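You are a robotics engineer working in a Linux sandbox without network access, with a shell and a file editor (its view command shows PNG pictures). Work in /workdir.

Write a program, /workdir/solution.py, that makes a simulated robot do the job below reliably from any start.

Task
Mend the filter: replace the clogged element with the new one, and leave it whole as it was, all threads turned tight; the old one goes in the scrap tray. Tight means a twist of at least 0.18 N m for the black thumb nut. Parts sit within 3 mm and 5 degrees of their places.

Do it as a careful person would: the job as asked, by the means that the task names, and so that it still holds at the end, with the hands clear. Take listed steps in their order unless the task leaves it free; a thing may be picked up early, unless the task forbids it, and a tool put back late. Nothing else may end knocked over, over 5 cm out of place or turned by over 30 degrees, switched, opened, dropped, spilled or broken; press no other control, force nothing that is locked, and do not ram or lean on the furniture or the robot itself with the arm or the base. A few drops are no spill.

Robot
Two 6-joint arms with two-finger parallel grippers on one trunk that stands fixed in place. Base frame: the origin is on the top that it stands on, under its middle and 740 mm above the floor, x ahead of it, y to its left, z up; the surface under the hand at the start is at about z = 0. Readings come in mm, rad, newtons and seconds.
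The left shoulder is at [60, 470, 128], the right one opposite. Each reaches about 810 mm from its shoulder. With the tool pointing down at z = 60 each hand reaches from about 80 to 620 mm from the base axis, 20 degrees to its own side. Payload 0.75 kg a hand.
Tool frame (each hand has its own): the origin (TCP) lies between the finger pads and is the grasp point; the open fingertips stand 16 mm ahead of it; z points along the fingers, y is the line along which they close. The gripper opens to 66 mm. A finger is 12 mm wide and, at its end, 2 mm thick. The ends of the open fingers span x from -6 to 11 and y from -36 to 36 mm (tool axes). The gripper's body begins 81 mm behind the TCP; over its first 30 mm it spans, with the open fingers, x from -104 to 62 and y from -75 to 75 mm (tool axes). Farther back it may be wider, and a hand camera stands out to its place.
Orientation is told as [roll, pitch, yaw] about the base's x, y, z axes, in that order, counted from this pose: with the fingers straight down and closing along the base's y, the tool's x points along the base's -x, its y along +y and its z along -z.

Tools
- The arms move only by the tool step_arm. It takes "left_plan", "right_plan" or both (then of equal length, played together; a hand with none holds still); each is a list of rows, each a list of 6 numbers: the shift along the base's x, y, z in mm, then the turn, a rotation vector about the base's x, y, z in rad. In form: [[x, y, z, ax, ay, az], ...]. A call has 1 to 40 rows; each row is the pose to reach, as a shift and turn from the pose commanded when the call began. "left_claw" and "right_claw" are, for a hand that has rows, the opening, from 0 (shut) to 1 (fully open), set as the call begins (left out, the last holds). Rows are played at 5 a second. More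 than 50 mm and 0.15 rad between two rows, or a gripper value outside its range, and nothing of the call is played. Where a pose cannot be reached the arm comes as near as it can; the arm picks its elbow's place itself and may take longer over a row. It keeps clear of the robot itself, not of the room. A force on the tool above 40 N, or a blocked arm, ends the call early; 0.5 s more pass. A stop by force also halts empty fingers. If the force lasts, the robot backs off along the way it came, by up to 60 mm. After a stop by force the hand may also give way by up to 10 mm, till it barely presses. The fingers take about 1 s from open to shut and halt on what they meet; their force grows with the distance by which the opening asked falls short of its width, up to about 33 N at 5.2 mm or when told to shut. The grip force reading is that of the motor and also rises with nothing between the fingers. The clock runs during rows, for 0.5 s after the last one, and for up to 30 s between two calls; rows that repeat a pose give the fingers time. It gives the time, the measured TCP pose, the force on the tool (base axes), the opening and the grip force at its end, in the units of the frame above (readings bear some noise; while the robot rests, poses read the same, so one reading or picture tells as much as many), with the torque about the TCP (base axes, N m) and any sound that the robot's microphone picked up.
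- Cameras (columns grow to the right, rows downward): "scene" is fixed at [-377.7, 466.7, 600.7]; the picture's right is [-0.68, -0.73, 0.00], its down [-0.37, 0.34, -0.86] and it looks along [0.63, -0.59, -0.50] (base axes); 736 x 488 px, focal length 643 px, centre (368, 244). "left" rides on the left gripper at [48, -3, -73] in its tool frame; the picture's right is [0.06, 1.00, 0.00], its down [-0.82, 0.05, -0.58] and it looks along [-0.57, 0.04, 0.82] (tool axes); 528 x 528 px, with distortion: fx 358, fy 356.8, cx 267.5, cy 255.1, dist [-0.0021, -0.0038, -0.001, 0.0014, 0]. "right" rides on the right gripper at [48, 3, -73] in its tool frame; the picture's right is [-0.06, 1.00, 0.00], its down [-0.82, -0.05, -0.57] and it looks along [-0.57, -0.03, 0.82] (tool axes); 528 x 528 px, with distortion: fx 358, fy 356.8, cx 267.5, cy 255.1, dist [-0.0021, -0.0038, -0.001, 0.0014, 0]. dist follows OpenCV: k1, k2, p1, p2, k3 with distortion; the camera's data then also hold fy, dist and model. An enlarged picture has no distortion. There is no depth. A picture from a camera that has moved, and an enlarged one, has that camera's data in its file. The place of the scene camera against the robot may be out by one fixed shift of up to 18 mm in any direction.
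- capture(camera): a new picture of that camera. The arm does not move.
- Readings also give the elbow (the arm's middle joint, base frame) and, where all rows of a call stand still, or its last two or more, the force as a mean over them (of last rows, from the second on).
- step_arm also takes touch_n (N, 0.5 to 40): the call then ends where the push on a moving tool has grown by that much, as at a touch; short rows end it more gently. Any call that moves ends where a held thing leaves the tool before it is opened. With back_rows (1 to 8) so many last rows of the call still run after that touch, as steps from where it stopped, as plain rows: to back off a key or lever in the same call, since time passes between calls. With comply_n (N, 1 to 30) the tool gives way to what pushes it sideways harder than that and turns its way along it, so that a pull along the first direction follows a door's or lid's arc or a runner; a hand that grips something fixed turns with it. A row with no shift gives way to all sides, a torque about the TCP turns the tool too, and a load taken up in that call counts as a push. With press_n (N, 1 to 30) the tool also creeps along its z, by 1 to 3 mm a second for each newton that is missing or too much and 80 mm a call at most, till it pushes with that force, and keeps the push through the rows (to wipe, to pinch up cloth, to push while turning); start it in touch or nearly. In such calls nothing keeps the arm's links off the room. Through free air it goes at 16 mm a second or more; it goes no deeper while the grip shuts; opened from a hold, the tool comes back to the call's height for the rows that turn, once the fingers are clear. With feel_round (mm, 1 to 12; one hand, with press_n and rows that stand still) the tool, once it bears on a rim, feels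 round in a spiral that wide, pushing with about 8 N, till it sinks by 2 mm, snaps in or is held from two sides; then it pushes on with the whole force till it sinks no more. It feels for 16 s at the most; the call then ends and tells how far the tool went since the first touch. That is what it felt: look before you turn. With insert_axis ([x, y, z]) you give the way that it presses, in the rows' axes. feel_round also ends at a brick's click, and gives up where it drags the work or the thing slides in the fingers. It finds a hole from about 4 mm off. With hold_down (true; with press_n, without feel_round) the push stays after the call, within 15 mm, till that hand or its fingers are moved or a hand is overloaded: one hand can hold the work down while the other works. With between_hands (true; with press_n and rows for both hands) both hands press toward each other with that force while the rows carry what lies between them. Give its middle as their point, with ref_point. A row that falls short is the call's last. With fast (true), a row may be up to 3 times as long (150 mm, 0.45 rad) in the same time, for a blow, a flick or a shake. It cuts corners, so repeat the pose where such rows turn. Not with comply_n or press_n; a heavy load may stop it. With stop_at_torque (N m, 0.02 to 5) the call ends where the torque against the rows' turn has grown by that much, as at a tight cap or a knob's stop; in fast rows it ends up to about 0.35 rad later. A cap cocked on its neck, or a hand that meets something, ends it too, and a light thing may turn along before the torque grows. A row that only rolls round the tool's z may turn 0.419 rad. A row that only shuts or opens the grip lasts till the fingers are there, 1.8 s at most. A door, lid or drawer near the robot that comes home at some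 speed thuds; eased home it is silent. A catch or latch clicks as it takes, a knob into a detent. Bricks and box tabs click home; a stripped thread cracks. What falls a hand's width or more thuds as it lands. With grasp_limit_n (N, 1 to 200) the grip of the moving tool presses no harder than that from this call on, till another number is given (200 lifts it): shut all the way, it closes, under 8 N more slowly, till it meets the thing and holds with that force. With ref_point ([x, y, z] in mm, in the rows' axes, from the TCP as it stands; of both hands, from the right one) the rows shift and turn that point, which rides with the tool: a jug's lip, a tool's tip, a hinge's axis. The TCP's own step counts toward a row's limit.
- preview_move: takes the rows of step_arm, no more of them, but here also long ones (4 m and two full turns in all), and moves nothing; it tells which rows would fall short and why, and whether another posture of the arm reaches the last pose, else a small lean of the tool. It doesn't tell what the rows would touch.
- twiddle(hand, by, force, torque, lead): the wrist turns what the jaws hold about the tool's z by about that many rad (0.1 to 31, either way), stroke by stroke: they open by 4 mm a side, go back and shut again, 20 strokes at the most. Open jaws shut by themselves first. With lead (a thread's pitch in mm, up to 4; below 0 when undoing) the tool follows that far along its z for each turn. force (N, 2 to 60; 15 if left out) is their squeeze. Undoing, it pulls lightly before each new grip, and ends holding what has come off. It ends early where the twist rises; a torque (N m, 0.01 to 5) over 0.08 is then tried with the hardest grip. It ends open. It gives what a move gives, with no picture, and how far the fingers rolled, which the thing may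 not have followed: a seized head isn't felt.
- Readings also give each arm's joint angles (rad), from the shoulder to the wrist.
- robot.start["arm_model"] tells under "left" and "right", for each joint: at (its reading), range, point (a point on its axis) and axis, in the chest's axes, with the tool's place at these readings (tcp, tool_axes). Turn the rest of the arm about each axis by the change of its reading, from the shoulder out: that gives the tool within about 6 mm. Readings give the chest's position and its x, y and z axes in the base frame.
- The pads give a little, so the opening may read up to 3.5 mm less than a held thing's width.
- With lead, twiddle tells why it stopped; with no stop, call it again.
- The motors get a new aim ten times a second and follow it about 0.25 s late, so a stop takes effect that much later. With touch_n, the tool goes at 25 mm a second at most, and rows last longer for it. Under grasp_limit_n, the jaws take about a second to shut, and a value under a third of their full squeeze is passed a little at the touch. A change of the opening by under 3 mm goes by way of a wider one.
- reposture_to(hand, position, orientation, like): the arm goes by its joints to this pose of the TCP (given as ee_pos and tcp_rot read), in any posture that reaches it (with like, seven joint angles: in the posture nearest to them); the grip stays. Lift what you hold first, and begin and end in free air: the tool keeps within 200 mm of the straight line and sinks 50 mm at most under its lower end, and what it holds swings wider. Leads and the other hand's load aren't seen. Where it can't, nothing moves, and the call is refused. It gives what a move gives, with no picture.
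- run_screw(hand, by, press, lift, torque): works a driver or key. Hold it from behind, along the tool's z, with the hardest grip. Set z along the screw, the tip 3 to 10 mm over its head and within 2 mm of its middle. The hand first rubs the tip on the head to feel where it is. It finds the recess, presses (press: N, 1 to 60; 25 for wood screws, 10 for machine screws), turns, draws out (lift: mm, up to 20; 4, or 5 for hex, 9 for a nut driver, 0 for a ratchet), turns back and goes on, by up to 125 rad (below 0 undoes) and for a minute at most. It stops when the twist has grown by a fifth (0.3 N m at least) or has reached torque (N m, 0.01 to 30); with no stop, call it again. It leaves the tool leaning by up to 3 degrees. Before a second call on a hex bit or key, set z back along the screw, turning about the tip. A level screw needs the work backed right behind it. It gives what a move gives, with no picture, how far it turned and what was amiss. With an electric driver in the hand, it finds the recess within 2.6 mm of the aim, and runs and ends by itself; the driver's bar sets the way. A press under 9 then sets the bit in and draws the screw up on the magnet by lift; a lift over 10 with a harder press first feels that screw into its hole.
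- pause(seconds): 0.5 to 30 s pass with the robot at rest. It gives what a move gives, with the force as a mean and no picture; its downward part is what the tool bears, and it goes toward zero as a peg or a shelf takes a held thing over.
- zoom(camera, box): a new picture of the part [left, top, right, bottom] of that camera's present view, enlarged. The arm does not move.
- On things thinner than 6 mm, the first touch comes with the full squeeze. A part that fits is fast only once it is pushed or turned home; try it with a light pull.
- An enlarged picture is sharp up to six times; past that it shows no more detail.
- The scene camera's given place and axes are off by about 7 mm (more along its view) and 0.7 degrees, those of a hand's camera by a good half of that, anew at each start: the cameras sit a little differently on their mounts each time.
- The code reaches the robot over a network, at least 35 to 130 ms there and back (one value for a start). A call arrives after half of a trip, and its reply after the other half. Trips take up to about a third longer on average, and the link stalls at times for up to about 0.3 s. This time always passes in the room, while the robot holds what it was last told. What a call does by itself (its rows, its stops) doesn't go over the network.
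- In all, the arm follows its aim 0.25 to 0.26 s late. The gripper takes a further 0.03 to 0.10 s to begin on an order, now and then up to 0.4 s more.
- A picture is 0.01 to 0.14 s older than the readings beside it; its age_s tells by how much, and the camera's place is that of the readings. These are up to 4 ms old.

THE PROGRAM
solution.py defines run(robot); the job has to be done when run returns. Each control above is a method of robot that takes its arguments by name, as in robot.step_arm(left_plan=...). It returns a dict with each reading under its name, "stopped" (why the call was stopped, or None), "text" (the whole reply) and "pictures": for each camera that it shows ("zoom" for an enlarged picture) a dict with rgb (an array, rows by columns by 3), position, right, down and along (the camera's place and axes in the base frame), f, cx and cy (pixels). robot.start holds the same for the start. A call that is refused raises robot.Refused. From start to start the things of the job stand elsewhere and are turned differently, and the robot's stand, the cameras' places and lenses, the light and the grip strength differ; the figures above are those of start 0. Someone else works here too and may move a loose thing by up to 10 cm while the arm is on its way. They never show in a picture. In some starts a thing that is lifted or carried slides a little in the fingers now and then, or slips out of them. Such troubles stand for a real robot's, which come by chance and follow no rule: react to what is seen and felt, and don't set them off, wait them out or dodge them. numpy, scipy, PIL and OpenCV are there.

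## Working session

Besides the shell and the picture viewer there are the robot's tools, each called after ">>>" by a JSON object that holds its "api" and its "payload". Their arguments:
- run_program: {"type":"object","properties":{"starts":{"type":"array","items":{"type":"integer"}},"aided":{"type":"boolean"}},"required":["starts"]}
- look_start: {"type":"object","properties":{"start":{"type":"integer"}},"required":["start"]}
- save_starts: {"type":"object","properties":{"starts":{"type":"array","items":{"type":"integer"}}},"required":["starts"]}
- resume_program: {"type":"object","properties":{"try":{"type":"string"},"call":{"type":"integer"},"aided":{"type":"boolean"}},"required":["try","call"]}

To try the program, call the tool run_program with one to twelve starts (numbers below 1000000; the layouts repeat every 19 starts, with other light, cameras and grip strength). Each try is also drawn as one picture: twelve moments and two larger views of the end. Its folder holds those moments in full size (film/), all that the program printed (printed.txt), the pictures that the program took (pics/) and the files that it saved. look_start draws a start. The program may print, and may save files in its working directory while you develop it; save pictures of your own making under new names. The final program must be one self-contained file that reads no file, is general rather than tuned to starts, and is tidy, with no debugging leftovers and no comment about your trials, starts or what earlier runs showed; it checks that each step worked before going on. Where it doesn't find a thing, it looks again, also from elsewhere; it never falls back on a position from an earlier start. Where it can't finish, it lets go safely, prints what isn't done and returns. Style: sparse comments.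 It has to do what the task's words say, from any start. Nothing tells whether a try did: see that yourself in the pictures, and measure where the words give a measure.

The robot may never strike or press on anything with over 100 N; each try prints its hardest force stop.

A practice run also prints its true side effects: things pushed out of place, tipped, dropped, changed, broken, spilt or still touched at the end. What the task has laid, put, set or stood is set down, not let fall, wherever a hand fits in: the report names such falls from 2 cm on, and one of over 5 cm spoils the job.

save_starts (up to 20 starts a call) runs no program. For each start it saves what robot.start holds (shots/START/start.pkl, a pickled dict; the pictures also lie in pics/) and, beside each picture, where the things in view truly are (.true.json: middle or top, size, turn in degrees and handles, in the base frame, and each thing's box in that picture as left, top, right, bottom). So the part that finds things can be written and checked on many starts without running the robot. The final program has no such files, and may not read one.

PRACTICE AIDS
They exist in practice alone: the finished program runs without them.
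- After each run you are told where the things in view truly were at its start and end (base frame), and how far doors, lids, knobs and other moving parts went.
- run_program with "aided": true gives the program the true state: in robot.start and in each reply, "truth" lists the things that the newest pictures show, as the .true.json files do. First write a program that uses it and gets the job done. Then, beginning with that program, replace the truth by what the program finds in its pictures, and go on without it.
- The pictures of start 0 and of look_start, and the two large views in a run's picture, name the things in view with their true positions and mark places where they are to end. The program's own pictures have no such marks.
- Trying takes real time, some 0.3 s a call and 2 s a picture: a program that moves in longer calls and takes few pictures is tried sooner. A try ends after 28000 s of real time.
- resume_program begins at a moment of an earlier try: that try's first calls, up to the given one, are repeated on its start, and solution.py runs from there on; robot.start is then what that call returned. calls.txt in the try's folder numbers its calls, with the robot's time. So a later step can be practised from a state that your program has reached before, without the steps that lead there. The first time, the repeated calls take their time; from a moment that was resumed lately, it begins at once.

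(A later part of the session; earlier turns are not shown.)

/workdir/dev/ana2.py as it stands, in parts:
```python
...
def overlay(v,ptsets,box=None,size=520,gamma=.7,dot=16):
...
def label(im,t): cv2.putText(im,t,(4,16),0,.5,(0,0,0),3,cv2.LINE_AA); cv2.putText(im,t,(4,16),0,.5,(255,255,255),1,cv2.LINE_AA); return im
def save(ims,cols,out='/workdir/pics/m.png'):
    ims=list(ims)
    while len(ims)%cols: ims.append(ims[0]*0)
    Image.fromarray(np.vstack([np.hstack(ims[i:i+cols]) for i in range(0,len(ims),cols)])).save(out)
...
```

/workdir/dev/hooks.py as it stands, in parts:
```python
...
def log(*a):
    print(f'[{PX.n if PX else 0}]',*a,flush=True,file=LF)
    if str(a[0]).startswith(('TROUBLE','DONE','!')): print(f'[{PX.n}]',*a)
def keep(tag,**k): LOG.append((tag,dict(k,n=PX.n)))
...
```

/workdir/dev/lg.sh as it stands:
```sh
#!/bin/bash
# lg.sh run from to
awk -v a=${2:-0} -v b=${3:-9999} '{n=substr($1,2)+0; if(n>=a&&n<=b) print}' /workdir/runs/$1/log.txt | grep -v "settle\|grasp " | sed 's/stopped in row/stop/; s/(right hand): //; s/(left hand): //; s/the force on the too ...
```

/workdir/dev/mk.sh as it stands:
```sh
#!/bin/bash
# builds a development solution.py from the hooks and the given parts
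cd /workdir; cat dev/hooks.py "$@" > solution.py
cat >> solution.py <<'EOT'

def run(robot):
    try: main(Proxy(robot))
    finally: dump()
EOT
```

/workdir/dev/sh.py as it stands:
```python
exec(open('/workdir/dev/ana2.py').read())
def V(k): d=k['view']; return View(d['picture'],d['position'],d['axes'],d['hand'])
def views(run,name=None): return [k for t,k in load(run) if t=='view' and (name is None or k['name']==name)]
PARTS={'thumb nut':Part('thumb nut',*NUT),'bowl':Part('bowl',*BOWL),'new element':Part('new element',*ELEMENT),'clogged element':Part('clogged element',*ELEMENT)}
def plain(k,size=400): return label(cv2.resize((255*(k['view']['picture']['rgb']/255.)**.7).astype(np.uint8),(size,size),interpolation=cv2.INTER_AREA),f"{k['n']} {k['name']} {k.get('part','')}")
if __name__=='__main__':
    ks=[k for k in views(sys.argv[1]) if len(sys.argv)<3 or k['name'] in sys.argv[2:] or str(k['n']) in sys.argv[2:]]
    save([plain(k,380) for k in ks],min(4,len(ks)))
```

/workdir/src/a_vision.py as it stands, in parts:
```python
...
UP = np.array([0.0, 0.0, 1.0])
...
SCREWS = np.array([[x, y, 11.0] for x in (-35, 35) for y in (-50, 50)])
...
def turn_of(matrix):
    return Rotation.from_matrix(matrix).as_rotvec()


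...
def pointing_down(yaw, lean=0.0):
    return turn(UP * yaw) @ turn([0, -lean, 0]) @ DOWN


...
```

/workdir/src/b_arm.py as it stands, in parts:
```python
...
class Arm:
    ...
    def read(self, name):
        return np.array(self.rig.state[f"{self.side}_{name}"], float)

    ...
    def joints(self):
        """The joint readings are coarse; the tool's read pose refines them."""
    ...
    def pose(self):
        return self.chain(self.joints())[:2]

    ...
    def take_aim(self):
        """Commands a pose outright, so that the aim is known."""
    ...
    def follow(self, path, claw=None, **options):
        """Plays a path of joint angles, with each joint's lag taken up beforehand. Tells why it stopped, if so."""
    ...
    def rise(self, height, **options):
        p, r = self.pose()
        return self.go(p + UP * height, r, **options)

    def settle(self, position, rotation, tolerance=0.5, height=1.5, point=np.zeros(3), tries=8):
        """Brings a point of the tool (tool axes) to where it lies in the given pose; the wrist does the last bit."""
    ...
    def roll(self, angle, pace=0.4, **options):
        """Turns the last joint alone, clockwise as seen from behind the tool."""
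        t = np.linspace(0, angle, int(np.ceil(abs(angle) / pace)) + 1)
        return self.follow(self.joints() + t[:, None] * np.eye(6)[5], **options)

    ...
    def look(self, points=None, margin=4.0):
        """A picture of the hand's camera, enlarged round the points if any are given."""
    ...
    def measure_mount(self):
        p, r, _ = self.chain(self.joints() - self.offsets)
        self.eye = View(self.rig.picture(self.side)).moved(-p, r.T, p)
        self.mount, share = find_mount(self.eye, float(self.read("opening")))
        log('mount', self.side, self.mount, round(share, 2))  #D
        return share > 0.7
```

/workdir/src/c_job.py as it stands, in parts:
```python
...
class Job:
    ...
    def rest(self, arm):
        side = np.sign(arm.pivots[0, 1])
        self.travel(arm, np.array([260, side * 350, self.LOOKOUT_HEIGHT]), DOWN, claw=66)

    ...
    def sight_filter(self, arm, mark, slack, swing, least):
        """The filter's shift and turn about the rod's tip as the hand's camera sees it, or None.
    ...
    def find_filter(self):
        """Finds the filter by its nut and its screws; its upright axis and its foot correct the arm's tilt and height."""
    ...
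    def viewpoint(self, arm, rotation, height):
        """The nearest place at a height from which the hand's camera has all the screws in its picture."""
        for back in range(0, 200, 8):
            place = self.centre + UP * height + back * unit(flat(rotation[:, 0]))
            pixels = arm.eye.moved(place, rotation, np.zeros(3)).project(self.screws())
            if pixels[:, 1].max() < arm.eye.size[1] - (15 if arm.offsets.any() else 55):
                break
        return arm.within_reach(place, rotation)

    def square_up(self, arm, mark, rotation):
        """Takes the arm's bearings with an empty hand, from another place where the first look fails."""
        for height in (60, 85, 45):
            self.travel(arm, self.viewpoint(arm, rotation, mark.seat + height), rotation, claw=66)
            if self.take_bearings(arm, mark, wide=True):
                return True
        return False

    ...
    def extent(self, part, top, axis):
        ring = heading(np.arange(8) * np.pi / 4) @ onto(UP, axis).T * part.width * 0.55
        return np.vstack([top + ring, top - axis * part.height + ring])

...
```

>>> {"api": "run_program", "payload": {"starts": [3,4,5,6,7,8,9,10], "aided": true}}

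```text
start 3: the program ran to its end; ended at 199 s after 108 calls; force stops 0; side effects: none; picture: runs/021_start3/film.png
truly, at the start (base frame, mm): element middle [267.0, -247.0, 28.0], turned 132.0 degrees; clear filter bowl middle [255.0, -110.0, 80.0], turned -90.0 degrees; black thumb nut middle [255.0, -110.0, 126.0], turned -90.0 degrees; clogged element middle [255.0, -110.0, 79.0], turned -90.0 degrees; scrap tray top [173.0, 78.0, 4.0], turned -73.0 degrees; medium yellow-capped cup middle [433.0, 525.0, 84.0], turned 95.0 degrees; small yellow-capped cup middle [461.0, 460.0, 79.0], turned 169.0 degrees; large blue-capped cup middle [457.0, 590.0, 88.0], turned -50.0 degrees; large yellow-capped cup middle [429.0, 660.0, 88.0], turned -53.0 degrees; medium yellow-capped cup middle [459.0, 725.0, 84.0], turned 58.0 degrees; filter leaflet middle [542.0, -168.0, 133.0], turned -83.0 degrees
truly, at the end (base frame, mm): element middle [267.0, -247.0, 28.0], turned 132.0 degrees; clear filter bowl middle [368.0, -238.0, 36.0], turned -97.0 degrees; black thumb nut middle [121.0, -91.0, 10.0], turned 82.0 degrees; clogged element middle [255.0, -110.0, 79.0], turned -90.0 degrees; scrap tray top [173.0, 78.0, 4.0], turned -73.0 degrees; scrap tray middle [173.0, 78.0, 18.0], turned -73.0 degrees; filter leaflet middle [542.0, -168.0, 133.0], turned -83.0 degrees
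[108] TROUBLE the clogged element was not seen on the filter

start 4: the program ran to its end; ended at 538 s after 300 calls; force stops 0; side effects: none; picture: runs/021_start4/film.png
truly, at the start (base frame, mm): element middle [78.0, -103.0, 28.0], turned 148.0 degrees; clear filter bowl middle [155.0, -10.0, 80.0], turned -90.0 degrees; black thumb nut middle [155.0, -10.0, 126.0], turned -90.0 degrees; clogged element middle [155.0, -10.0, 79.0], turned -90.0 degrees; scrap tray top [223.0, 170.0, 4.0], turned -81.0 degrees; filter leaflet middle [374.0, -148.0, 133.0], turned -91.0 degrees; scrap tray middle [223.0, 170.0, 18.0], turned -81.0 degrees
truly, at the end (base frame, mm): element middle [155.0, -11.0, 79.0], turned 107.0 degrees; clear filter bowl middle [155.0, -11.0, 80.0], turned -90.0 degrees; black thumb nut middle [155.0, -10.0, 125.0], turned 166.0 degrees; clogged element middle [222.0, 180.0, 32.0], turned -90.0 degrees; scrap tray top [223.0, 168.0, 4.0], turned -81.0 degrees; filter leaflet middle [374.0, -148.0, 133.0], turned -91.0 degrees; scrap tray middle [223.0, 168.0, 18.0], turned -81.0 degrees
[300] DONE

start 5: the program ran to its end; ended at 206 s after 111 calls; force stops 0; side effects: none; picture: runs/021_start5/film.png
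truly, at the start (base frame, mm): element middle [150.0, -251.0, 28.0], turned -115.0 degrees; clear filter bowl middle [155.0, -110.0, 80.0], turned -90.0 degrees; black thumb nut middle [155.0, -110.0, 126.0], turned -90.0 degrees; clogged element middle [155.0, -110.0, 79.0], turned -90.0 degrees; scrap tray top [295.0, 54.0, 4.0], turned -119.0 degrees; small yellow-capped cup middle [361.0, 460.0, 79.0], turned 169.0 degrees; medium yellow-capped cup middle [333.0, 525.0, 84.0], turned 95.0 degrees; large blue-capped cup middle [357.0, 590.0, 88.0], turned -50.0 degrees; filter leaflet middle [469.0, -272.0, 133.0], turned -89.0 degrees; large yellow-capped cup middle [329.0, 660.0, 88.0], turned -53.0 degrees
truly, at the end (base frame, mm): element middle [150.0, -251.0, 28.0], turned -115.0 degrees; clear filter bowl middle [295.0, -259.0, 36.0], turned -90.0 degrees; black thumb nut middle [289.0, -158.0, 10.0], turned -98.0 degrees; clogged element middle [155.0, -110.0, 79.0], turned -90.0 degrees; scrap tray top [295.0, 54.0, 4.0], turned -119.0 degrees; scrap tray middle [295.0, 54.0, 18.0], turned -119.0 degrees; filter leaflet middle [469.0, -272.0, 133.0], turned -89.0 degrees
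[111] TROUBLE the clogged element was not seen on the filter

start 6: the program ran to its end; ended at 455 s after 255 calls; force stops 0; side effects: none; picture: runs/021_start6/film.png
truly, at the start (base frame, mm): element middle [70.0, -129.0, 28.0], turned -120.0 degrees; clear filter bowl middle [105.0, -10.0, 80.0], turned -90.0 degrees; black thumb nut middle [105.0, -10.0, 126.0], turned -90.0 degrees; clogged element middle [105.0, -10.0, 79.0], turned -90.0 degrees; scrap tray top [137.0, 131.0, 4.0], turned -107.0 degrees; filter leaflet middle [458.0, -15.0, 133.0], turned -98.0 degrees; scrap tray middle [137.0, 131.0, 18.0], turned -107.0 degrees
truly, at the end (base frame, mm): element middle [105.0, -11.0, 79.0], turned -132.0 degrees; clear filter bowl middle [105.0, -10.0, 80.0], turned -90.0 degrees; black thumb nut middle [105.0, -10.0, 125.0], turned -55.0 degrees; clogged element middle [171.0, 117.0, 32.0], turned -89.0 degrees; scrap tray top [137.0, 131.0, 4.0], turned -107.0 degrees; scrap tray middle [137.0, 131.0, 18.0], turned -107.0 degrees; filter leaflet middle [458.0, -15.0, 133.0], turned -98.0 degrees
[255] DONE

start 7: the program ran to its end; ended at 470 s after 267 calls; force stops 0; side effects: none; picture: runs/021_start7/film.png
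truly, at the start (base frame, mm): element middle [129.0, -159.0, 28.0], turned 80.0 degrees; clear filter bowl middle [155.0, -60.0, 80.0], turned -90.0 degrees; black thumb nut middle [155.0, -60.0, 126.0], turned -90.0 degrees; clogged element middle [155.0, -60.0, 79.0], turned -90.0 degrees; scrap tray top [116.0, 133.0, 4.0], turned -90.0 degrees; filter leaflet middle [469.0, -97.0, 133.0], turned -106.0 degrees; scrap tray middle [116.0, 133.0, 18.0], turned -90.0 degrees
truly, at the end (base frame, mm): element middle [156.0, -60.0, 79.0], turned 22.0 degrees; clear filter bowl middle [155.0, -60.0, 80.0], turned -90.0 degrees; black thumb nut middle [155.0, -60.0, 125.0], turned 86.0 degrees; clogged element middle [120.0, 136.0, 32.0], turned -88.0 degrees; scrap tray top [116.0, 132.0, 4.0], turned -90.0 degrees; small yellow-capped cup middle [361.0, 510.0, 79.0], turned 169.0 degrees; medium yellow-capped cup middle [333.0, 575.0, 84.0], turned 95.0 degrees; filter leaflet middle [469.0, -97.0, 133.0], turned -106.0 degrees; scrap tray middle [116.0, 132.0, 18.0], turned -90.0 degrees
[267] DONE

start 8: the program ran to its end; ended at 457 s after 297 calls; force stops 0; side effects: vf nut is still touched; picture: runs/021_start8/film.png
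truly, at the start (base frame, mm): element middle [230.0, -185.0, 28.0], turned -32.0 degrees; clear filter bowl middle [205.0, -10.0, 80.0], turned -90.0 degrees; black thumb nut middle [205.0, -10.0, 126.0], turned -90.0 degrees; clogged element middle [205.0, -10.0, 79.0], turned -90.0 degrees; scrap tray top [274.0, 211.0, 4.0], turned -77.0 degrees; scrap tray middle [274.0, 211.0, 18.0], turned -77.0 degrees; filter leaflet middle [493.0, 46.0, 133.0], turned -90.0 degrees
truly, at the end (base frame, mm): element middle [205.0, -10.0, 79.0], turned -29.0 degrees; clear filter bowl middle [205.0, -10.0, 80.0], turned -90.0 degrees; black thumb nut middle [201.0, -13.0, 155.0], turned -141.0 degrees; clogged element middle [277.0, 202.0, 32.0], turned -91.0 degrees; scrap tray top [276.0, 210.0, 4.0], turned -77.0 degrees; scrap tray middle [276.0, 210.0, 18.0], turned -77.0 degrees; filter leaflet middle [493.0, 46.0, 133.0], turned -90.0 degrees
[297] TROUBLE the nut does not take the thread

start 9: the program ran to its end; ended at 214 s after 117 calls; force stops 0; side effects: none; picture: runs/021_start9/film.png
truly, at the start (base frame, mm): element middle [252.0, -15.0, 28.0], turned 169.0 degrees; clear filter bowl middle [205.0, -110.0, 80.0], turned -90.0 degrees; black thumb nut middle [205.0, -110.0, 126.0], turned -90.0 degrees; clogged element middle [205.0, -110.0, 79.0], turned -90.0 degrees; scrap tray top [190.0, 107.0, 4.0], turned -83.0 degrees; filter leaflet middle [447.0, -78.0, 133.0], turned -82.0 degrees; scrap tray middle [190.0, 107.0, 18.0], turned -83.0 degrees
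truly, at the end (base frame, mm): element middle [252.0, -15.0, 28.0], turned 169.0 degrees; clear filter bowl middle [434.0, -388.0, 36.0], turned -92.0 degrees; black thumb nut middle [307.0, -209.0, 10.0], turned -151.0 degrees; clogged element middle [205.0, -110.0, 79.0], turned -90.0 degrees; scrap tray top [190.0, 107.0, 4.0], turned -83.0 degrees; filter leaflet middle [447.0, -78.0, 133.0], turned -82.0 degrees; scrap tray middle [190.0, 107.0, 18.0], turned -83.0 degrees
[117] TROUBLE the clogged element was not seen on the filter

start 10: the program ran to its end; ended at 502 s after 277 calls; force stops 0; side effects: none; picture: runs/021_start10/film.png
truly, at the start (base frame, mm): element middle [88.0, -216.0, 28.0], turned -130.0 degrees; clear filter bowl middle [205.0, -10.0, 80.0], turned -90.0 degrees; black thumb nut middle [205.0, -10.0, 126.0], turned -90.0 degrees; clogged element middle [205.0, -10.0, 79.0], turned -90.0 degrees; scrap tray top [92.0, 180.0, 4.0], turned -79.0 degrees; filter leaflet middle [472.0, -160.0, 133.0], turned -82.0 degrees; scrap tray middle [92.0, 180.0, 18.0], turned -79.0 degrees
truly, at the end (base frame, mm): element middle [205.0, -9.0, 79.0], turned -125.0 degrees; clear filter bowl middle [205.0, -10.0, 80.0], turned -90.0 degrees; black thumb nut middle [205.0, -10.0, 125.0], turned 87.0 degrees; clogged element middle [89.0, 197.0, 32.0], turned -90.0 degrees; filter leaflet middle [472.0, -160.0, 133.0], turned -82.0 degrees; scrap tray middle [92.0, 180.0, 18.0], turned -79.0 degrees
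[277] DONE
```

```bash
cd /workdir; for s in 3 5 9; do echo "== $s"; dev/lg.sh 021_start$s 95 | tail -12; done; echo; dev/lg.sh 021_start8 200 | grep -v "gripped"
```

```text
== 3
[95] down stop 10 [-0.27 0.32 0.37]
[97] === stage bowl off
[100] tray [162.5 72.5 28. ] 0.96 [[173.0, 78.0, 4.0], None]
[103] screws 0
[105] screws 0
[107] screws 0
[107] === stage trouble
[108] TROUBLE the clogged element was not seen on the filter
== 5
[95] load bowl [ 3.72 -0.09 -12.25] [ 0.1 -0.08] 0.95 world [ 291.4 -265.64 71.5 ] T[ 295 -259 72] tilt 1 yaw -90.0
[97] >> step_arm {'touch_n': 8} -> stop 8 touch
[98] down stop 8 [0.69 0.16 0.61]
[100] === stage bowl off
[103] tray [280. 62.5 28. ] 0.64 [[295.0, 54.0, 4.0], None]
[106] screws 0
[108] screws 0
[110] screws 0
[110] === stage trouble
[111] TROUBLE the clogged element was not seen on the filter
== 9
[97] spot [ 430. -390. 0.] 58.821245982864895 66.15317874721855
[101] load bowl [ 4.28 0.06 -13.07] [ 0.05 -0.16] 0.98 world [ 430.66 -390.98 71.38] T[ 434 -389 72] tilt 1 yaw -92.0
[103] >> step_arm {'touch_n': 8} -> stop 9 touch
[104] down stop 9 [1.05 0.55 0.35]
[106] === stage bowl off
[109] tray [165. 122.5 28. ] 0.94 [[190.0, 107.0, 4.0], None]
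[112] screws 0
[114] screws 0
[116] screws 0
[116] === stage trouble
[117] TROUBLE the clogged element was not seen on the filter

[201] mark bowl [-0.7 -0.12 1.6 ] 0.68
[201] filter 5 [ 0.24 -0.09 0.35] [ 0.18 0.12 -0.08] 0.04
[202] pinpoint bowl [ -0.72 0.1 117.7 ] 0.92 T[205 -10 80] tilt 0 yaw -90.0
[202] === stage bowl on
[204] spy thumb nut [ 326.8 -188.59 20.13] 0.92 T[ 325 -194 10] tilt 0 yaw -64.0
[206] spy thumb nut [ 325.67 -187.92 20.36] 0.95 T[ 325 -194 10] tilt 0 yaw -64.0
[208] spy thumb nut [ 325.4 -187.78 20.32] 0.94 T[ 325 -194 10] tilt 0 yaw -64.0
[214] filter 4 [ 0.15 -0.13 -0.4 ] [-0.04 0. -0.02] 0.06
[215] load thumb nut [ 1.94 -0. -0.18] [0.42 0.89] 0.96 world [202.43 -3.4 156.17] T[205 -10 155] tilt 1 yaw -63.0
[217] screws 0
[218] load thumb nut [ 2.79 0.62 -0.83] [ 1. -0.1] 0.93 world [206.88 -0.91 156.8 ] T[205 -9 155] tilt 1 yaw 156.0
[225] aimed [ 0.3 0.01 128.37] tilt [1. 0.54] q5 -2.59 F [-0.9 -6. -2. ] [ 0.19 -0.12 0.04] 28.0 T[201 -12 136] tilt 1 yaw 157.0 t 358.1
[226] >> step_arm {'touch_n': 10} -> stop 8 touch
[227] touched 124.2 [ -2.29 -0.12 142.33] tilt [1.08 1.08] q5 -2.59 F [ 0.5 -0.6 -0.9] [-0.18 0.1 0.02] 28.0 T[201 -11 132] tilt 1 yaw 157.0 t 361.0
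[229] turned [ -2.41 -0.01 142.5 ] tilt [1.04 1.4 ] q5 2.61 F [1.1 4.1 3.3] [-0.25 0.02 -0.04] 28.0 T[201 -11 132] tilt 2 yaw -141.0 t 365.1
[230] pulled [ -2. -0.11 147.31] tilt [1.22 1.49] q5 2.62 F [ 0.2 1.9 -4.7] [0.26 0.03 0.02] 28.0 T[202 -11 137] tilt 2 yaw -142.0 t 366.3
[233] filter 4 [-0.11 0.12 0.04] [ 0. 0.02 -0. ] 0.03
[234] load thumb nut [ 2. -0.03 -0.47] [0.62 1.06] 0.94 world [203.12 -4.04 152.73] T[206 -11 152] tilt 1 yaw -63.0
[236] screws 0
[237] load thumb nut [ 2.57 0.62 -1.02] [0.41 0.09] 0.9 world [208.04 -2.66 152.48] T[206 -11 151] tilt 1 yaw 156.0
[241] aimed [ 0.28 0.18 131.42] tilt [0.61 0.63] q5 -2.58 F [ 3.8 11.6 1.6] [-0.22 0.14 -0.04] 28.0 T[201 -12 139] tilt 1 yaw 156.0 t 379.6
[242] >> step_arm {'touch_n': 10} -> stop 8 touch
[243] touched 126.3 [ -3.14 -3.53 144.22] tilt [0.45 0. ] q5 -2.57 F [1. 4.7 1.9] [-0.25 0. -0.03] 28.0 T[200 -14 134] tilt 1 yaw 156.0 t 382.8
[245] turned [ -4.53 -2.84 142.45] tilt [0.4 0.23] q5 2.62 F [0.5 1.8 0.1] [ 0.22 -0.04 0.01] 28.0 T[199 -14 132] tilt 1 yaw -142.0 t 387.0
[246] pulled [ -3.58 -3.29 146.76] tilt [0.52 0.01] q5 2.63 F [-0.4 0. -3.5] [ 0.21 -0.09 -0.01] 28.0 T[200 -14 137] tilt 1 yaw -142.0 t 388.2
[249] filter 4 [ 0.11 -0. 0.11] [-0.03 -0.01 -0.01] 0.04
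[250] load thumb nut [ 1.76 -0. -0.81] [0.65 0.92] 0.94 world [203.99 -4.42 151.99] T[207 -11 151] tilt 0 yaw -64.0
[252] filter 2 [0.54 0.23 0.17] [ 0.04 -0.05 0.16] 3.57
[253] load thumb nut [ 2.71 0.78 -1.07] [0.59 0.29] 0.88 world [208.74 -3.64 152.12] T[207 -12 151] tilt 1 yaw 156.0
[262] aimed [ -0.75 0.24 129.98] tilt [0.25 0.77] q5 -2.57 F [ 0.4 3. -2.1] [-0.1 0.08 0. ] 28.0 T[200 -12 138] tilt 1 yaw 156.0 t 406.4
[263] >> step_arm {'touch_n': 10} -> stop 9 touch
[264] touched 125.6 [ -1.7 -2.32 143.48] tilt [0.84 0.33] q5 -2.57 F [-1.7 -5.6 -3. ] [ 0.18 -0.09 0. ] 28.0 T[202 -13 134] tilt 1 yaw 156.0 t 409.8
[266] turned [ -2.1 -0.6 142.43] tilt [0.87 0.89] q5 2.62 F [1. 4.4 1.5] [ 0.01 -0.03 0.07] 28.0 T[202 -12 132] tilt 1 yaw -142.0 t 414.1
[267] pulled [ -1.3 -0.54 147.41] tilt [0.96 0.81] q5 2.62 F [ 0.7 0.7 -4.1] [ 0.19 -0.1 -0.01] 28.0 T[202 -11 138] tilt 1 yaw -142.0 t 415.3
[270] filter 4 [0.07 0.17 0.1 ] [ 0.01 0.01 -0. ] 0.04
[271] load thumb nut [ 2.11 0.15 -1.13] [0.51 0.94] 0.93 world [203.86 -4.45 153.03] T[207 -11 152] tilt 0 yaw -63.0
[273] filter 2 [0.42 0.24 0.11] [ 0.04 -0.04 0.12] 3.48
[274] load thumb nut [ 2.63 0.41 -1.16] [0.35 0.22] 0.92 world [208.94 -2.83 152.45] T[207 -11 151] tilt 1 yaw 156.0
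[275] aimed [ 0.31 0.17 130.97] tilt [0.24 0.26] q5 -2.59 F [ 4.5 12.3 0.9] [-0.18 0.08 -0.02] 28.0 T[202 -12 139] tilt 1 yaw 157.0 t 425.8
[276] >> step_arm {'touch_n': 10} -> stop 9 touch
[277] touched 125.0 [ -2.5 -0.37 142.85] tilt [0.55 0.35] q5 -2.58 F [1.2 6.2 1.8] [-0.23 0.01 -0.02] 28.0 T[201 -11 133] tilt 1 yaw 157.0 t 429.3
[279] turned [ -2.59 0.2 142.29] tilt [0.56 0.61] q5 2.61 F [1.6 5. 3. ] [-0.09 0.05 0. ] 28.0 T[201 -11 132] tilt 1 yaw -141.0 t 433.5
[280] pulled [ -2.51 0.39 146.32] tilt [0.66 0.49] q5 2.62 F [ 0.7 -0.3 -3.5] [ 0.23 -0.04 0.04] 28.0 T[201 -10 137] tilt 1 yaw -141.0 t 434.6
[283] filter 4 [ 0.13 -0.04 0.04] [-0.02 -0. 0.01] 0.02
[284] load thumb nut [ 1.96 0.17 -1.02] [0.53 0.86] 0.93 world [204.16 -2.52 152.75] T[207 -9 152] tilt 0 yaw -63.0
[286] filter 2 [0.4 0.25 0.19] [ 0.05 -0.03 0.16] 3.27
[287] load thumb nut [ 2.43 0.6 -1.19] [0.46 0.27] 0.9 world [209.01 -2.12 153.1 ] T[207 -10 152] tilt 1 yaw 157.0
[290] aimed [ 0.23 -0.19 131.39] tilt [0.71 0.11] q5 -2.58 F [ 2.7 10.2 0.3] [-0.22 0.08 0.02] 28.0 T[202 -12 139] tilt 1 yaw 157.0 t 447.1
[291] >> step_arm {'touch_n': 10} -> stop 8 touch
[292] touched 125.6 [ -3.11 -2.88 143.39] tilt [ 0.53 -0.05] q5 -2.58 F [0.9 2.9 1.7] [-0.23 0.14 -0.02] 28.0 T[201 -13 134] tilt 1 yaw 157.0 t 450.4
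[294] turned [ -4.64 -2.65 142.14] tilt [0.53 0.09] q5 2.61 F [-0.3 -1.4 -1.2] [ 0.11 0.01 -0.01] 28.0 T[199 -14 133] tilt 1 yaw -141.0 t 454.6
[295] pulled [ -3.38 -2.18 149.44] tilt [0.72 0.35] q5 2.62 F [ 2.9 11.1 1.1] [-0.21 0.14 0.01] 28.0 T[201 -13 140] tilt 1 yaw -141.0 t 455.8
[296] === stage trouble
[297] TROUBLE the nut does not take the thread
```

```bash
cd /workdir && cat > /tmp/a.py <<'EOF'
import sys; sys.argv=['x']
exec(open('/workdir/dev/sh.py').read().split("if __name__")[0])
ims=[]
for r in ('021_start3','021_start5','021_start9'):
    ks=views(r,'filter')[-3:]
    for k in ks:
        v=V(k); S=k['centre']+SCREWS
        ims.append(label(overlay(v,[S,np.array([k['centre']+UP*107])],box=[v.size[0]/2,v.size[1]/2,v.size[0]/2],size=380,dot=40),f"{r} {k['n']} {len(k['pairs'])}"))
save(ims,3)
EOF
python3 /tmp/a.py
```

```text
(no output)
```

View /workdir/pics/m.png

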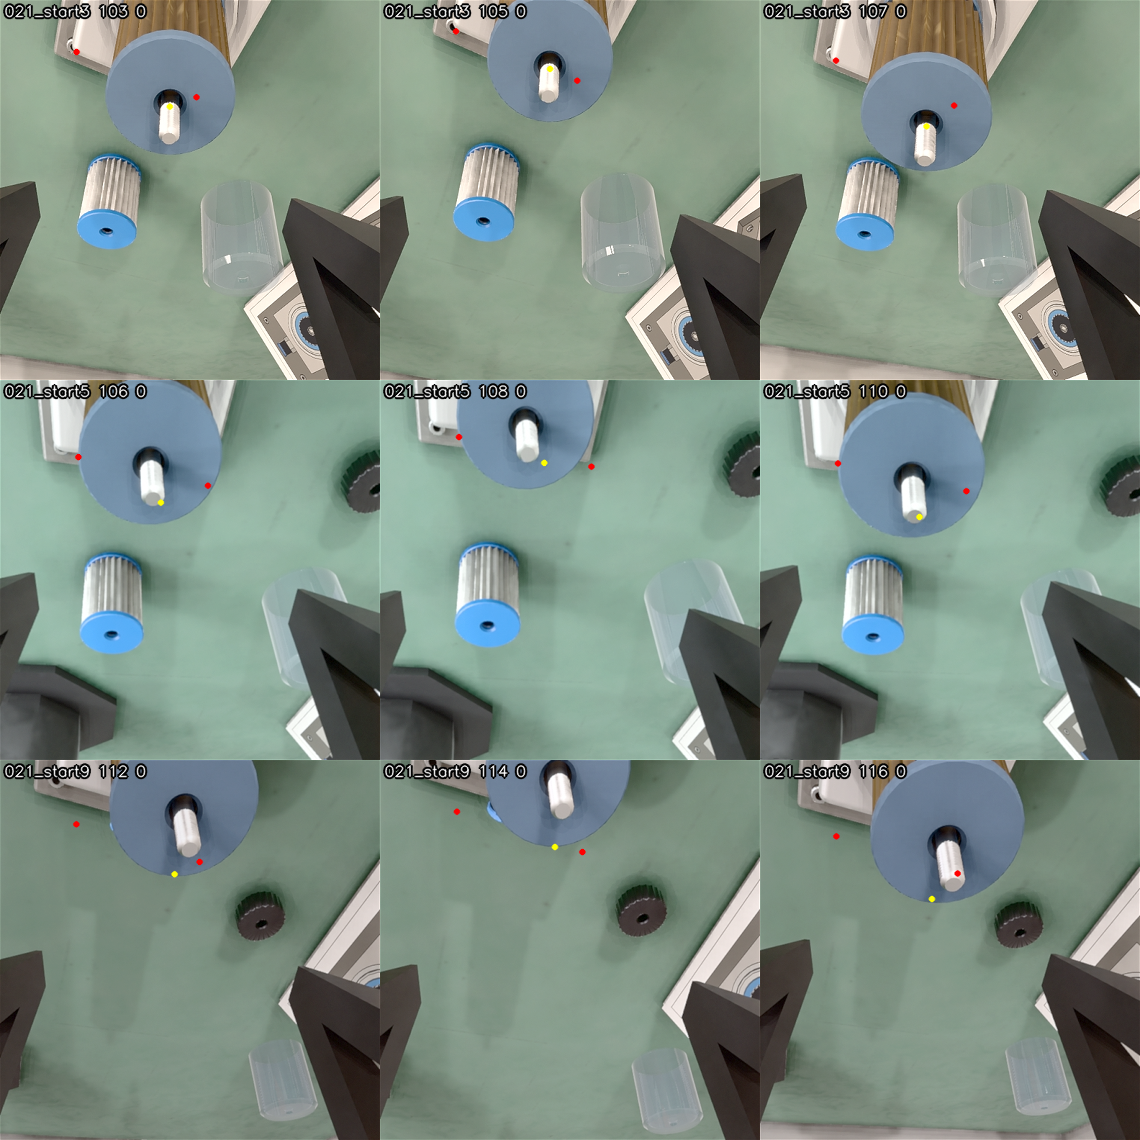

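```bash
cd /workdir && python3 - <<'EOF'
s=open('src/c_job.py').read()
s=s.replace("if pixels[:, 1].max() < arm.eye.size[1] - (15 if arm.offsets.any() else 55):","if pixels[:, 1].min() > (15 if arm.offsets.any() else 60):")
open('src/c_job.py','w').write(s)
EOF
cat > dev/m2.py <<'EOF'
def main(robot):
    job=Job(robot); arm=job.right
    arm.take_aim(); job.rest(arm); arm.measure_mount(); job.find_filter()
    job.square_up(arm,job.nut,pointing_down(job.yaw))
    def sight(tag):
        s=job.sight_filter(arm,job.nut,15,0.2,2)
        keep('cal',what=tag,q=arm.joints(),pose=arm.pose(),s=s,centre=job.centre,yaw=job.yaw,mount=arm.mount)
        if s: log('!',tag,s[0],np.degrees(turn_of(s[1])),arm.joints()[5].round(2))
    sight('base')
    q5=arm.joints()[5]
    for a in (-np.pi/2,-np.pi,np.pi/2-0.4,0):
        arm.roll(q5+a-arm.joints()[5]); sight(f'roll{a:.1f}')
    for j in range(5):
        for sg in (1,-1):
            q=arm.joints(); e=np.eye(6)[j]*sg*0.04
            arm.follow([q-e/2,q-e,q-e,q-e/2,q,q]); sight(f'j{j}{sg:+d}')
    rot=pointing_down(job.yaw)
    for h in (30,0):
        arm.settle(job.nut.top+UP*h,rot,1.0,2)
        job.sight_filter(arm,None,6,0.05,2)
        v=arm.look(job.extent(job.nut,job.nut.top,UP),8); keep('view',name='nutcal',view=v.__dict__,centre=job.centre,yaw=job.yaw)
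        v=arm.look(); keep('view',name='whole',view=v.__dict__,centre=job.centre,yaw=job.yaw)
    arm.rise(60)
EOF
dev/mk.sh src/a_vision.py src/b_arm.py src/c_job.py dev/m2.py
```

```text
(no output)
```

>>> {"api": "run_program", "payload": {"starts": [0,8,3,7], "aided": true}}

```text
start 0: the program crashed; ended at 14 s after 12 calls; force stops 0; side effects: none; picture: runs/022_start0/film.png
truly, at the start (base frame, mm): element middle [258.0, -204.0, 28.0], turned 82.0 degrees; clear filter bowl middle [205.0, -10.0, 80.0], turned -90.0 degrees; black thumb nut middle [205.0, -10.0, 126.0], turned -90.0 degrees; clogged element middle [205.0, -10.0, 79.0], turned -90.0 degrees; scrap tray top [161.0, 153.0, 4.0], turned -62.0 degrees; filter leaflet middle [457.0, -102.0, 133.0], turned -79.0 degrees; scrap tray middle [161.0, 153.0, 18.0], turned -62.0 degrees
truly, at the end (base frame, mm): element middle [258.0, -204.0, 28.0], turned 82.0 degrees; clear filter bowl middle [205.0, -10.0, 80.0], turned -90.0 degrees; black thumb nut middle [205.0, -10.0, 126.0], turned -90.0 degrees; clogged element middle [205.0, -10.0, 79.0], turned -90.0 degrees; scrap tray top [161.0, 153.0, 4.0], turned -62.0 degrees; filter leaflet middle [457.0, -102.0, 133.0], turned -79.0 degrees; scrap tray middle [161.0, 153.0, 18.0], turned -62.0 degrees
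[10] ! base [ 0.02 -0.    0.5 ] [ 0.06 -0.01  0.  ] 1.21
Traceback (most recent call last):
  File "solution.py", line 1155, in run
    try: main(Proxy(robot))
         ~~~~^^^^^^^^^^^^^^
  File "solution.py", line 1141, in main
    arm.roll(q5+a-arm.joints()[5]); sight(f'roll{a:.1f}')
    ~~~~~~~~^^^^^^^^^^^^^^^^^^^^^^
  File "solution.py", line 575, in roll
    return self.follow(self.joints() + t[:, None] * np.eye(6)[5], **options)
           ~~~~~~~~~~~^^^^^^^^^^^^^^^^^^^^^^^^^^^^^^^^^^^^^^^^^^^^^^^^^^^^^^
  File "solution.py", line 520, in follow
    self.take_aim()
    ~~~~~~~~~~~~~^^
  File "solution.py", line 496, in take_aim
    self.rig.state = self.rig.robot.reposture_to(
                     ~~~~~~~~~~~~~~~~~~~~~~~~~~~^
  File "solution.py", line 21, in f
    res=getattr(s._r,name)(**k); s.n+=1
Refused: it found no way there; nothing moved

start 8: the program crashed; ended at 15 s after 12 calls; force stops 0; side effects: none; picture: runs/022_start8/film.png
truly, at the start (base frame, mm): element middle [230.0, -185.0, 28.0], turned -32.0 degrees; clear filter bowl middle [205.0, -10.0, 80.0], turned -90.0 degrees; black thumb nut middle [205.0, -10.0, 126.0], turned -90.0 degrees; clogged element middle [205.0, -10.0, 79.0], turned -90.0 degrees; scrap tray top [274.0, 211.0, 4.0], turned -77.0 degrees; scrap tray middle [274.0, 211.0, 18.0], turned -77.0 degrees; filter leaflet middle [493.0, 46.0, 133.0], turned -90.0 degrees
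truly, at the end (base frame, mm): element middle [230.0, -185.0, 28.0], turned -32.0 degrees; clear filter bowl middle [205.0, -10.0, 80.0], turned -90.0 degrees; black thumb nut middle [205.0, -10.0, 126.0], turned -90.0 degrees; clogged element middle [205.0, -10.0, 79.0], turned -90.0 degrees; scrap tray top [274.0, 211.0, 4.0], turned -77.0 degrees; filter leaflet middle [493.0, 46.0, 133.0], turned -90.0 degrees; scrap tray middle [274.0, 211.0, 18.0], turned -77.0 degrees
[10] ! base [ 0.04  0.01 -0.02] [0.02 0.02 0.01] 1.24
Traceback (most recent call last):
  File "solution.py", line 1155, in run
    try: main(Proxy(robot))
         ~~~~^^^^^^^^^^^^^^
  File "solution.py", line 1141, in main
    arm.roll(q5+a-arm.joints()[5]); sight(f'roll{a:.1f}')
    ~~~~~~~~^^^^^^^^^^^^^^^^^^^^^^
  File "solution.py", line 575, in roll
    return self.follow(self.joints() + t[:, None] * np.eye(6)[5], **options)
           ~~~~~~~~~~~^^^^^^^^^^^^^^^^^^^^^^^^^^^^^^^^^^^^^^^^^^^^^^^^^^^^^^
  File "solution.py", line 520, in follow
    self.take_aim()
    ~~~~~~~~~~~~~^^
  File "solution.py", line 496, in take_aim
    self.rig.state = self.rig.robot.reposture_to(
                     ~~~~~~~~~~~~~~~~~~~~~~~~~~~^
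  File "solution.py", line 21, in f
    res=getattr(s._r,name)(**k); s.n+=1
Refused: it found no way there; nothing moved

start 3: the program ran to its end; ended at 49 s after 51 calls; force stops 0; side effects: none; picture: runs/022_start3/film.png
truly, at the start (base frame, mm): element middle [267.0, -247.0, 28.0], turned 132.0 degrees; clear filter bowl middle [255.0, -110.0, 80.0], turned -90.0 degrees; black thumb nut middle [255.0, -110.0, 126.0], turned -90.0 degrees; clogged element middle [255.0, -110.0, 79.0], turned -90.0 degrees; scrap tray top [173.0, 78.0, 4.0], turned -73.0 degrees; medium yellow-capped cup middle [433.0, 525.0, 84.0], turned 95.0 degrees; small yellow-capped cup middle [461.0, 460.0, 79.0], turned 169.0 degrees; large blue-capped cup middle [457.0, 590.0, 88.0], turned -50.0 degrees; large yellow-capped cup middle [429.0, 660.0, 88.0], turned -53.0 degrees; medium yellow-capped cup middle [459.0, 725.0, 84.0], turned 58.0 degrees; filter leaflet middle [542.0, -168.0, 133.0], turned -83.0 degrees
truly, at the end (base frame, mm): element middle [267.0, -247.0, 28.0], turned 132.0 degrees; clear filter bowl middle [255.0, -110.0, 80.0], turned -90.0 degrees; black thumb nut middle [255.0, -110.0, 126.0], turned -90.0 degrees; clogged element middle [255.0, -110.0, 79.0], turned -90.0 degrees; scrap tray top [173.0, 78.0, 4.0], turned -73.0 degrees; medium yellow-capped cup middle [433.0, 525.0, 84.0], turned 95.0 degrees; small yellow-capped cup middle [461.0, 460.0, 79.0], turned 169.0 degrees; large blue-capped cup middle [457.0, 590.0, 88.0], turned -50.0 degrees; scrap tray middle [173.0, 78.0, 18.0], turned -73.0 degrees; large yellow-capped cup middle [429.0, 660.0, 88.0], turned -53.0 degrees; filter leaflet middle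 [542.0, -168.0, 133.0], turned -83.0 degrees; medium yellow-capped cup middle [459.0, 725.0, 84.0], turned 58.0 degrees
[10] ! base [0.11 0.04 0.28] [-0.   -0.02 -0.01] 1.09
[12] ! roll-1.6 [-0.53 -0.47  0.46] [-0.12  0.14  0.06] -0.48
[14] ! roll-3.1 [-0.31 -0.87  0.34] [-0.32  0.02  0.03] -2.05
[16] ! roll1.2 [ 0.22 -0.11  0.17] [-0.14 -0.15 -0.06] 2.26
[18] ! roll0.0 [-0.08 -0.15  0.35] [ 0.01 -0.03  0.01] 1.1
[20] ! j0+1 [-0.19 -0.06  0.22] [-0.01 -0.03  0.01] 1.09
[22] ! j0-1 [-0.1  -0.03  0.32] [ 0.   -0.02  0.03] 1.09
[24] ! j1+1 [-0.19  0.02  0.26] [ 0.   -0.02  0.02] 1.09
[26] ! j1-1 [-0.16 -0.02  0.21] [ 0.   -0.02 -0.  ] 1.09
[28] ! j2+1 [-0.06 -0.14  0.36] [-0.01 -0.03  0.02] 1.09
[30] ! j2-1 [ 0.03 -0.01  0.08] [-0.01 -0.04 -0.01] 1.09
[32] ! j3+1 [-0.14  0.04  0.25] [ 0.01 -0.03  0.  ] 1.09
[34] ! j3-1 [-0.15  0.08  0.31] [ 0.02 -0.03  0.  ] 1.09
[36] ! j4+1 [-0.12  0.    0.21] [-0.01 -0.03  0.  ] 1.09
[38] ! j4-1 [-0.12  0.08  0.26] [-0.01 -0.03  0.  ] 1.09

start 7: the program crashed; ended at 8 s after 6 calls; force stops 0; side effects: none; picture: runs/022_start7/film.png
truly, at the start (base frame, mm): element middle [129.0, -159.0, 28.0], turned 80.0 degrees; clear filter bowl middle [155.0, -60.0, 80.0], turned -90.0 degrees; black thumb nut middle [155.0, -60.0, 126.0], turned -90.0 degrees; clogged element middle [155.0, -60.0, 79.0], turned -90.0 degrees; scrap tray top [116.0, 133.0, 4.0], turned -90.0 degrees; filter leaflet middle [469.0, -97.0, 133.0], turned -106.0 degrees; scrap tray middle [116.0, 133.0, 18.0], turned -90.0 degrees
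truly, at the end (base frame, mm): element middle [129.0, -159.0, 28.0], turned 80.0 degrees; clear filter bowl middle [155.0, -60.0, 80.0], turned -90.0 degrees; black thumb nut middle [155.0, -60.0, 126.0], turned -90.0 degrees; clogged element middle [155.0, -60.0, 79.0], turned -90.0 degrees; scrap tray top [116.0, 133.0, 4.0], turned -90.0 degrees; filter leaflet middle [469.0, -97.0, 133.0], turned -106.0 degrees; scrap tray middle [116.0, 133.0, 18.0], turned -90.0 degrees
Traceback (most recent call last):
  File "solution.py", line 1155, in run
    try: main(Proxy(robot))
         ~~~~^^^^^^^^^^^^^^
  File "solution.py", line 1132, in main
    arm.take_aim(); job.rest(arm); arm.measure_mount(); job.find_filter()
                                                        ~~~~~~~~~~~~~~~^^
  File "solution.py", line 751, in find_filter
    for view in self.lookouts(arm):
                ~~~~~~~~~~~~~^^^^^
  File "solution.py", line 712, in lookouts
    self.travel(arm, arm.within_reach(np.array([x, y, self.LOOKOUT_HEIGHT]), DOWN), DOWN)
    ~~~~~~~~~~~^^^^^^^^^^^^^^^^^^^^^^^^^^^^^^^^^^^^^^^^^^^^^^^^^^^^^^^^^^^^^^^^^^^^^^^^^^
  File "solution.py", line 703, in travel
    if any(arm.go(*stage, **options) for stage in stages + [(position, rotation)]):
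       ~~~^^^^^^^^^^^^^^^^^^^^^^^^^^^^^^^^^^^^^^^^^^^^^^^^^^^^^^^^^^^^^^^^^^^^^^^^
  File "solution.py", line 703, in <genexpr>
    if any(arm.go(*stage, **options) for stage in stages + [(position, rotation)]):
           ~~~~~~^^^^^^^^^^^^^^^^^^^
  File "solution.py", line 542, in go
    return self.follow(path[1:], **options)
           ~~~~~~~~~~~^^^^^^^^^^^^^^^^^^^^^
  File "solution.py", line 515, in follow
    stopped = self.rig.step(**{f"{self.side}_plan": np.round(rows, 5).tolist()}, **options)
  File "solution.py", line 388, in step
    self.state = self.robot.step_arm(**arguments)
                 ~~~~~~~~~~~~~~~~~~~^^^^^^^^^^^^^
  File "solution.py", line 21, in f
    res=getattr(s._r,name)(**k); s.n+=1
Refused: row 1 steps farther than a row can; nothing moved
```

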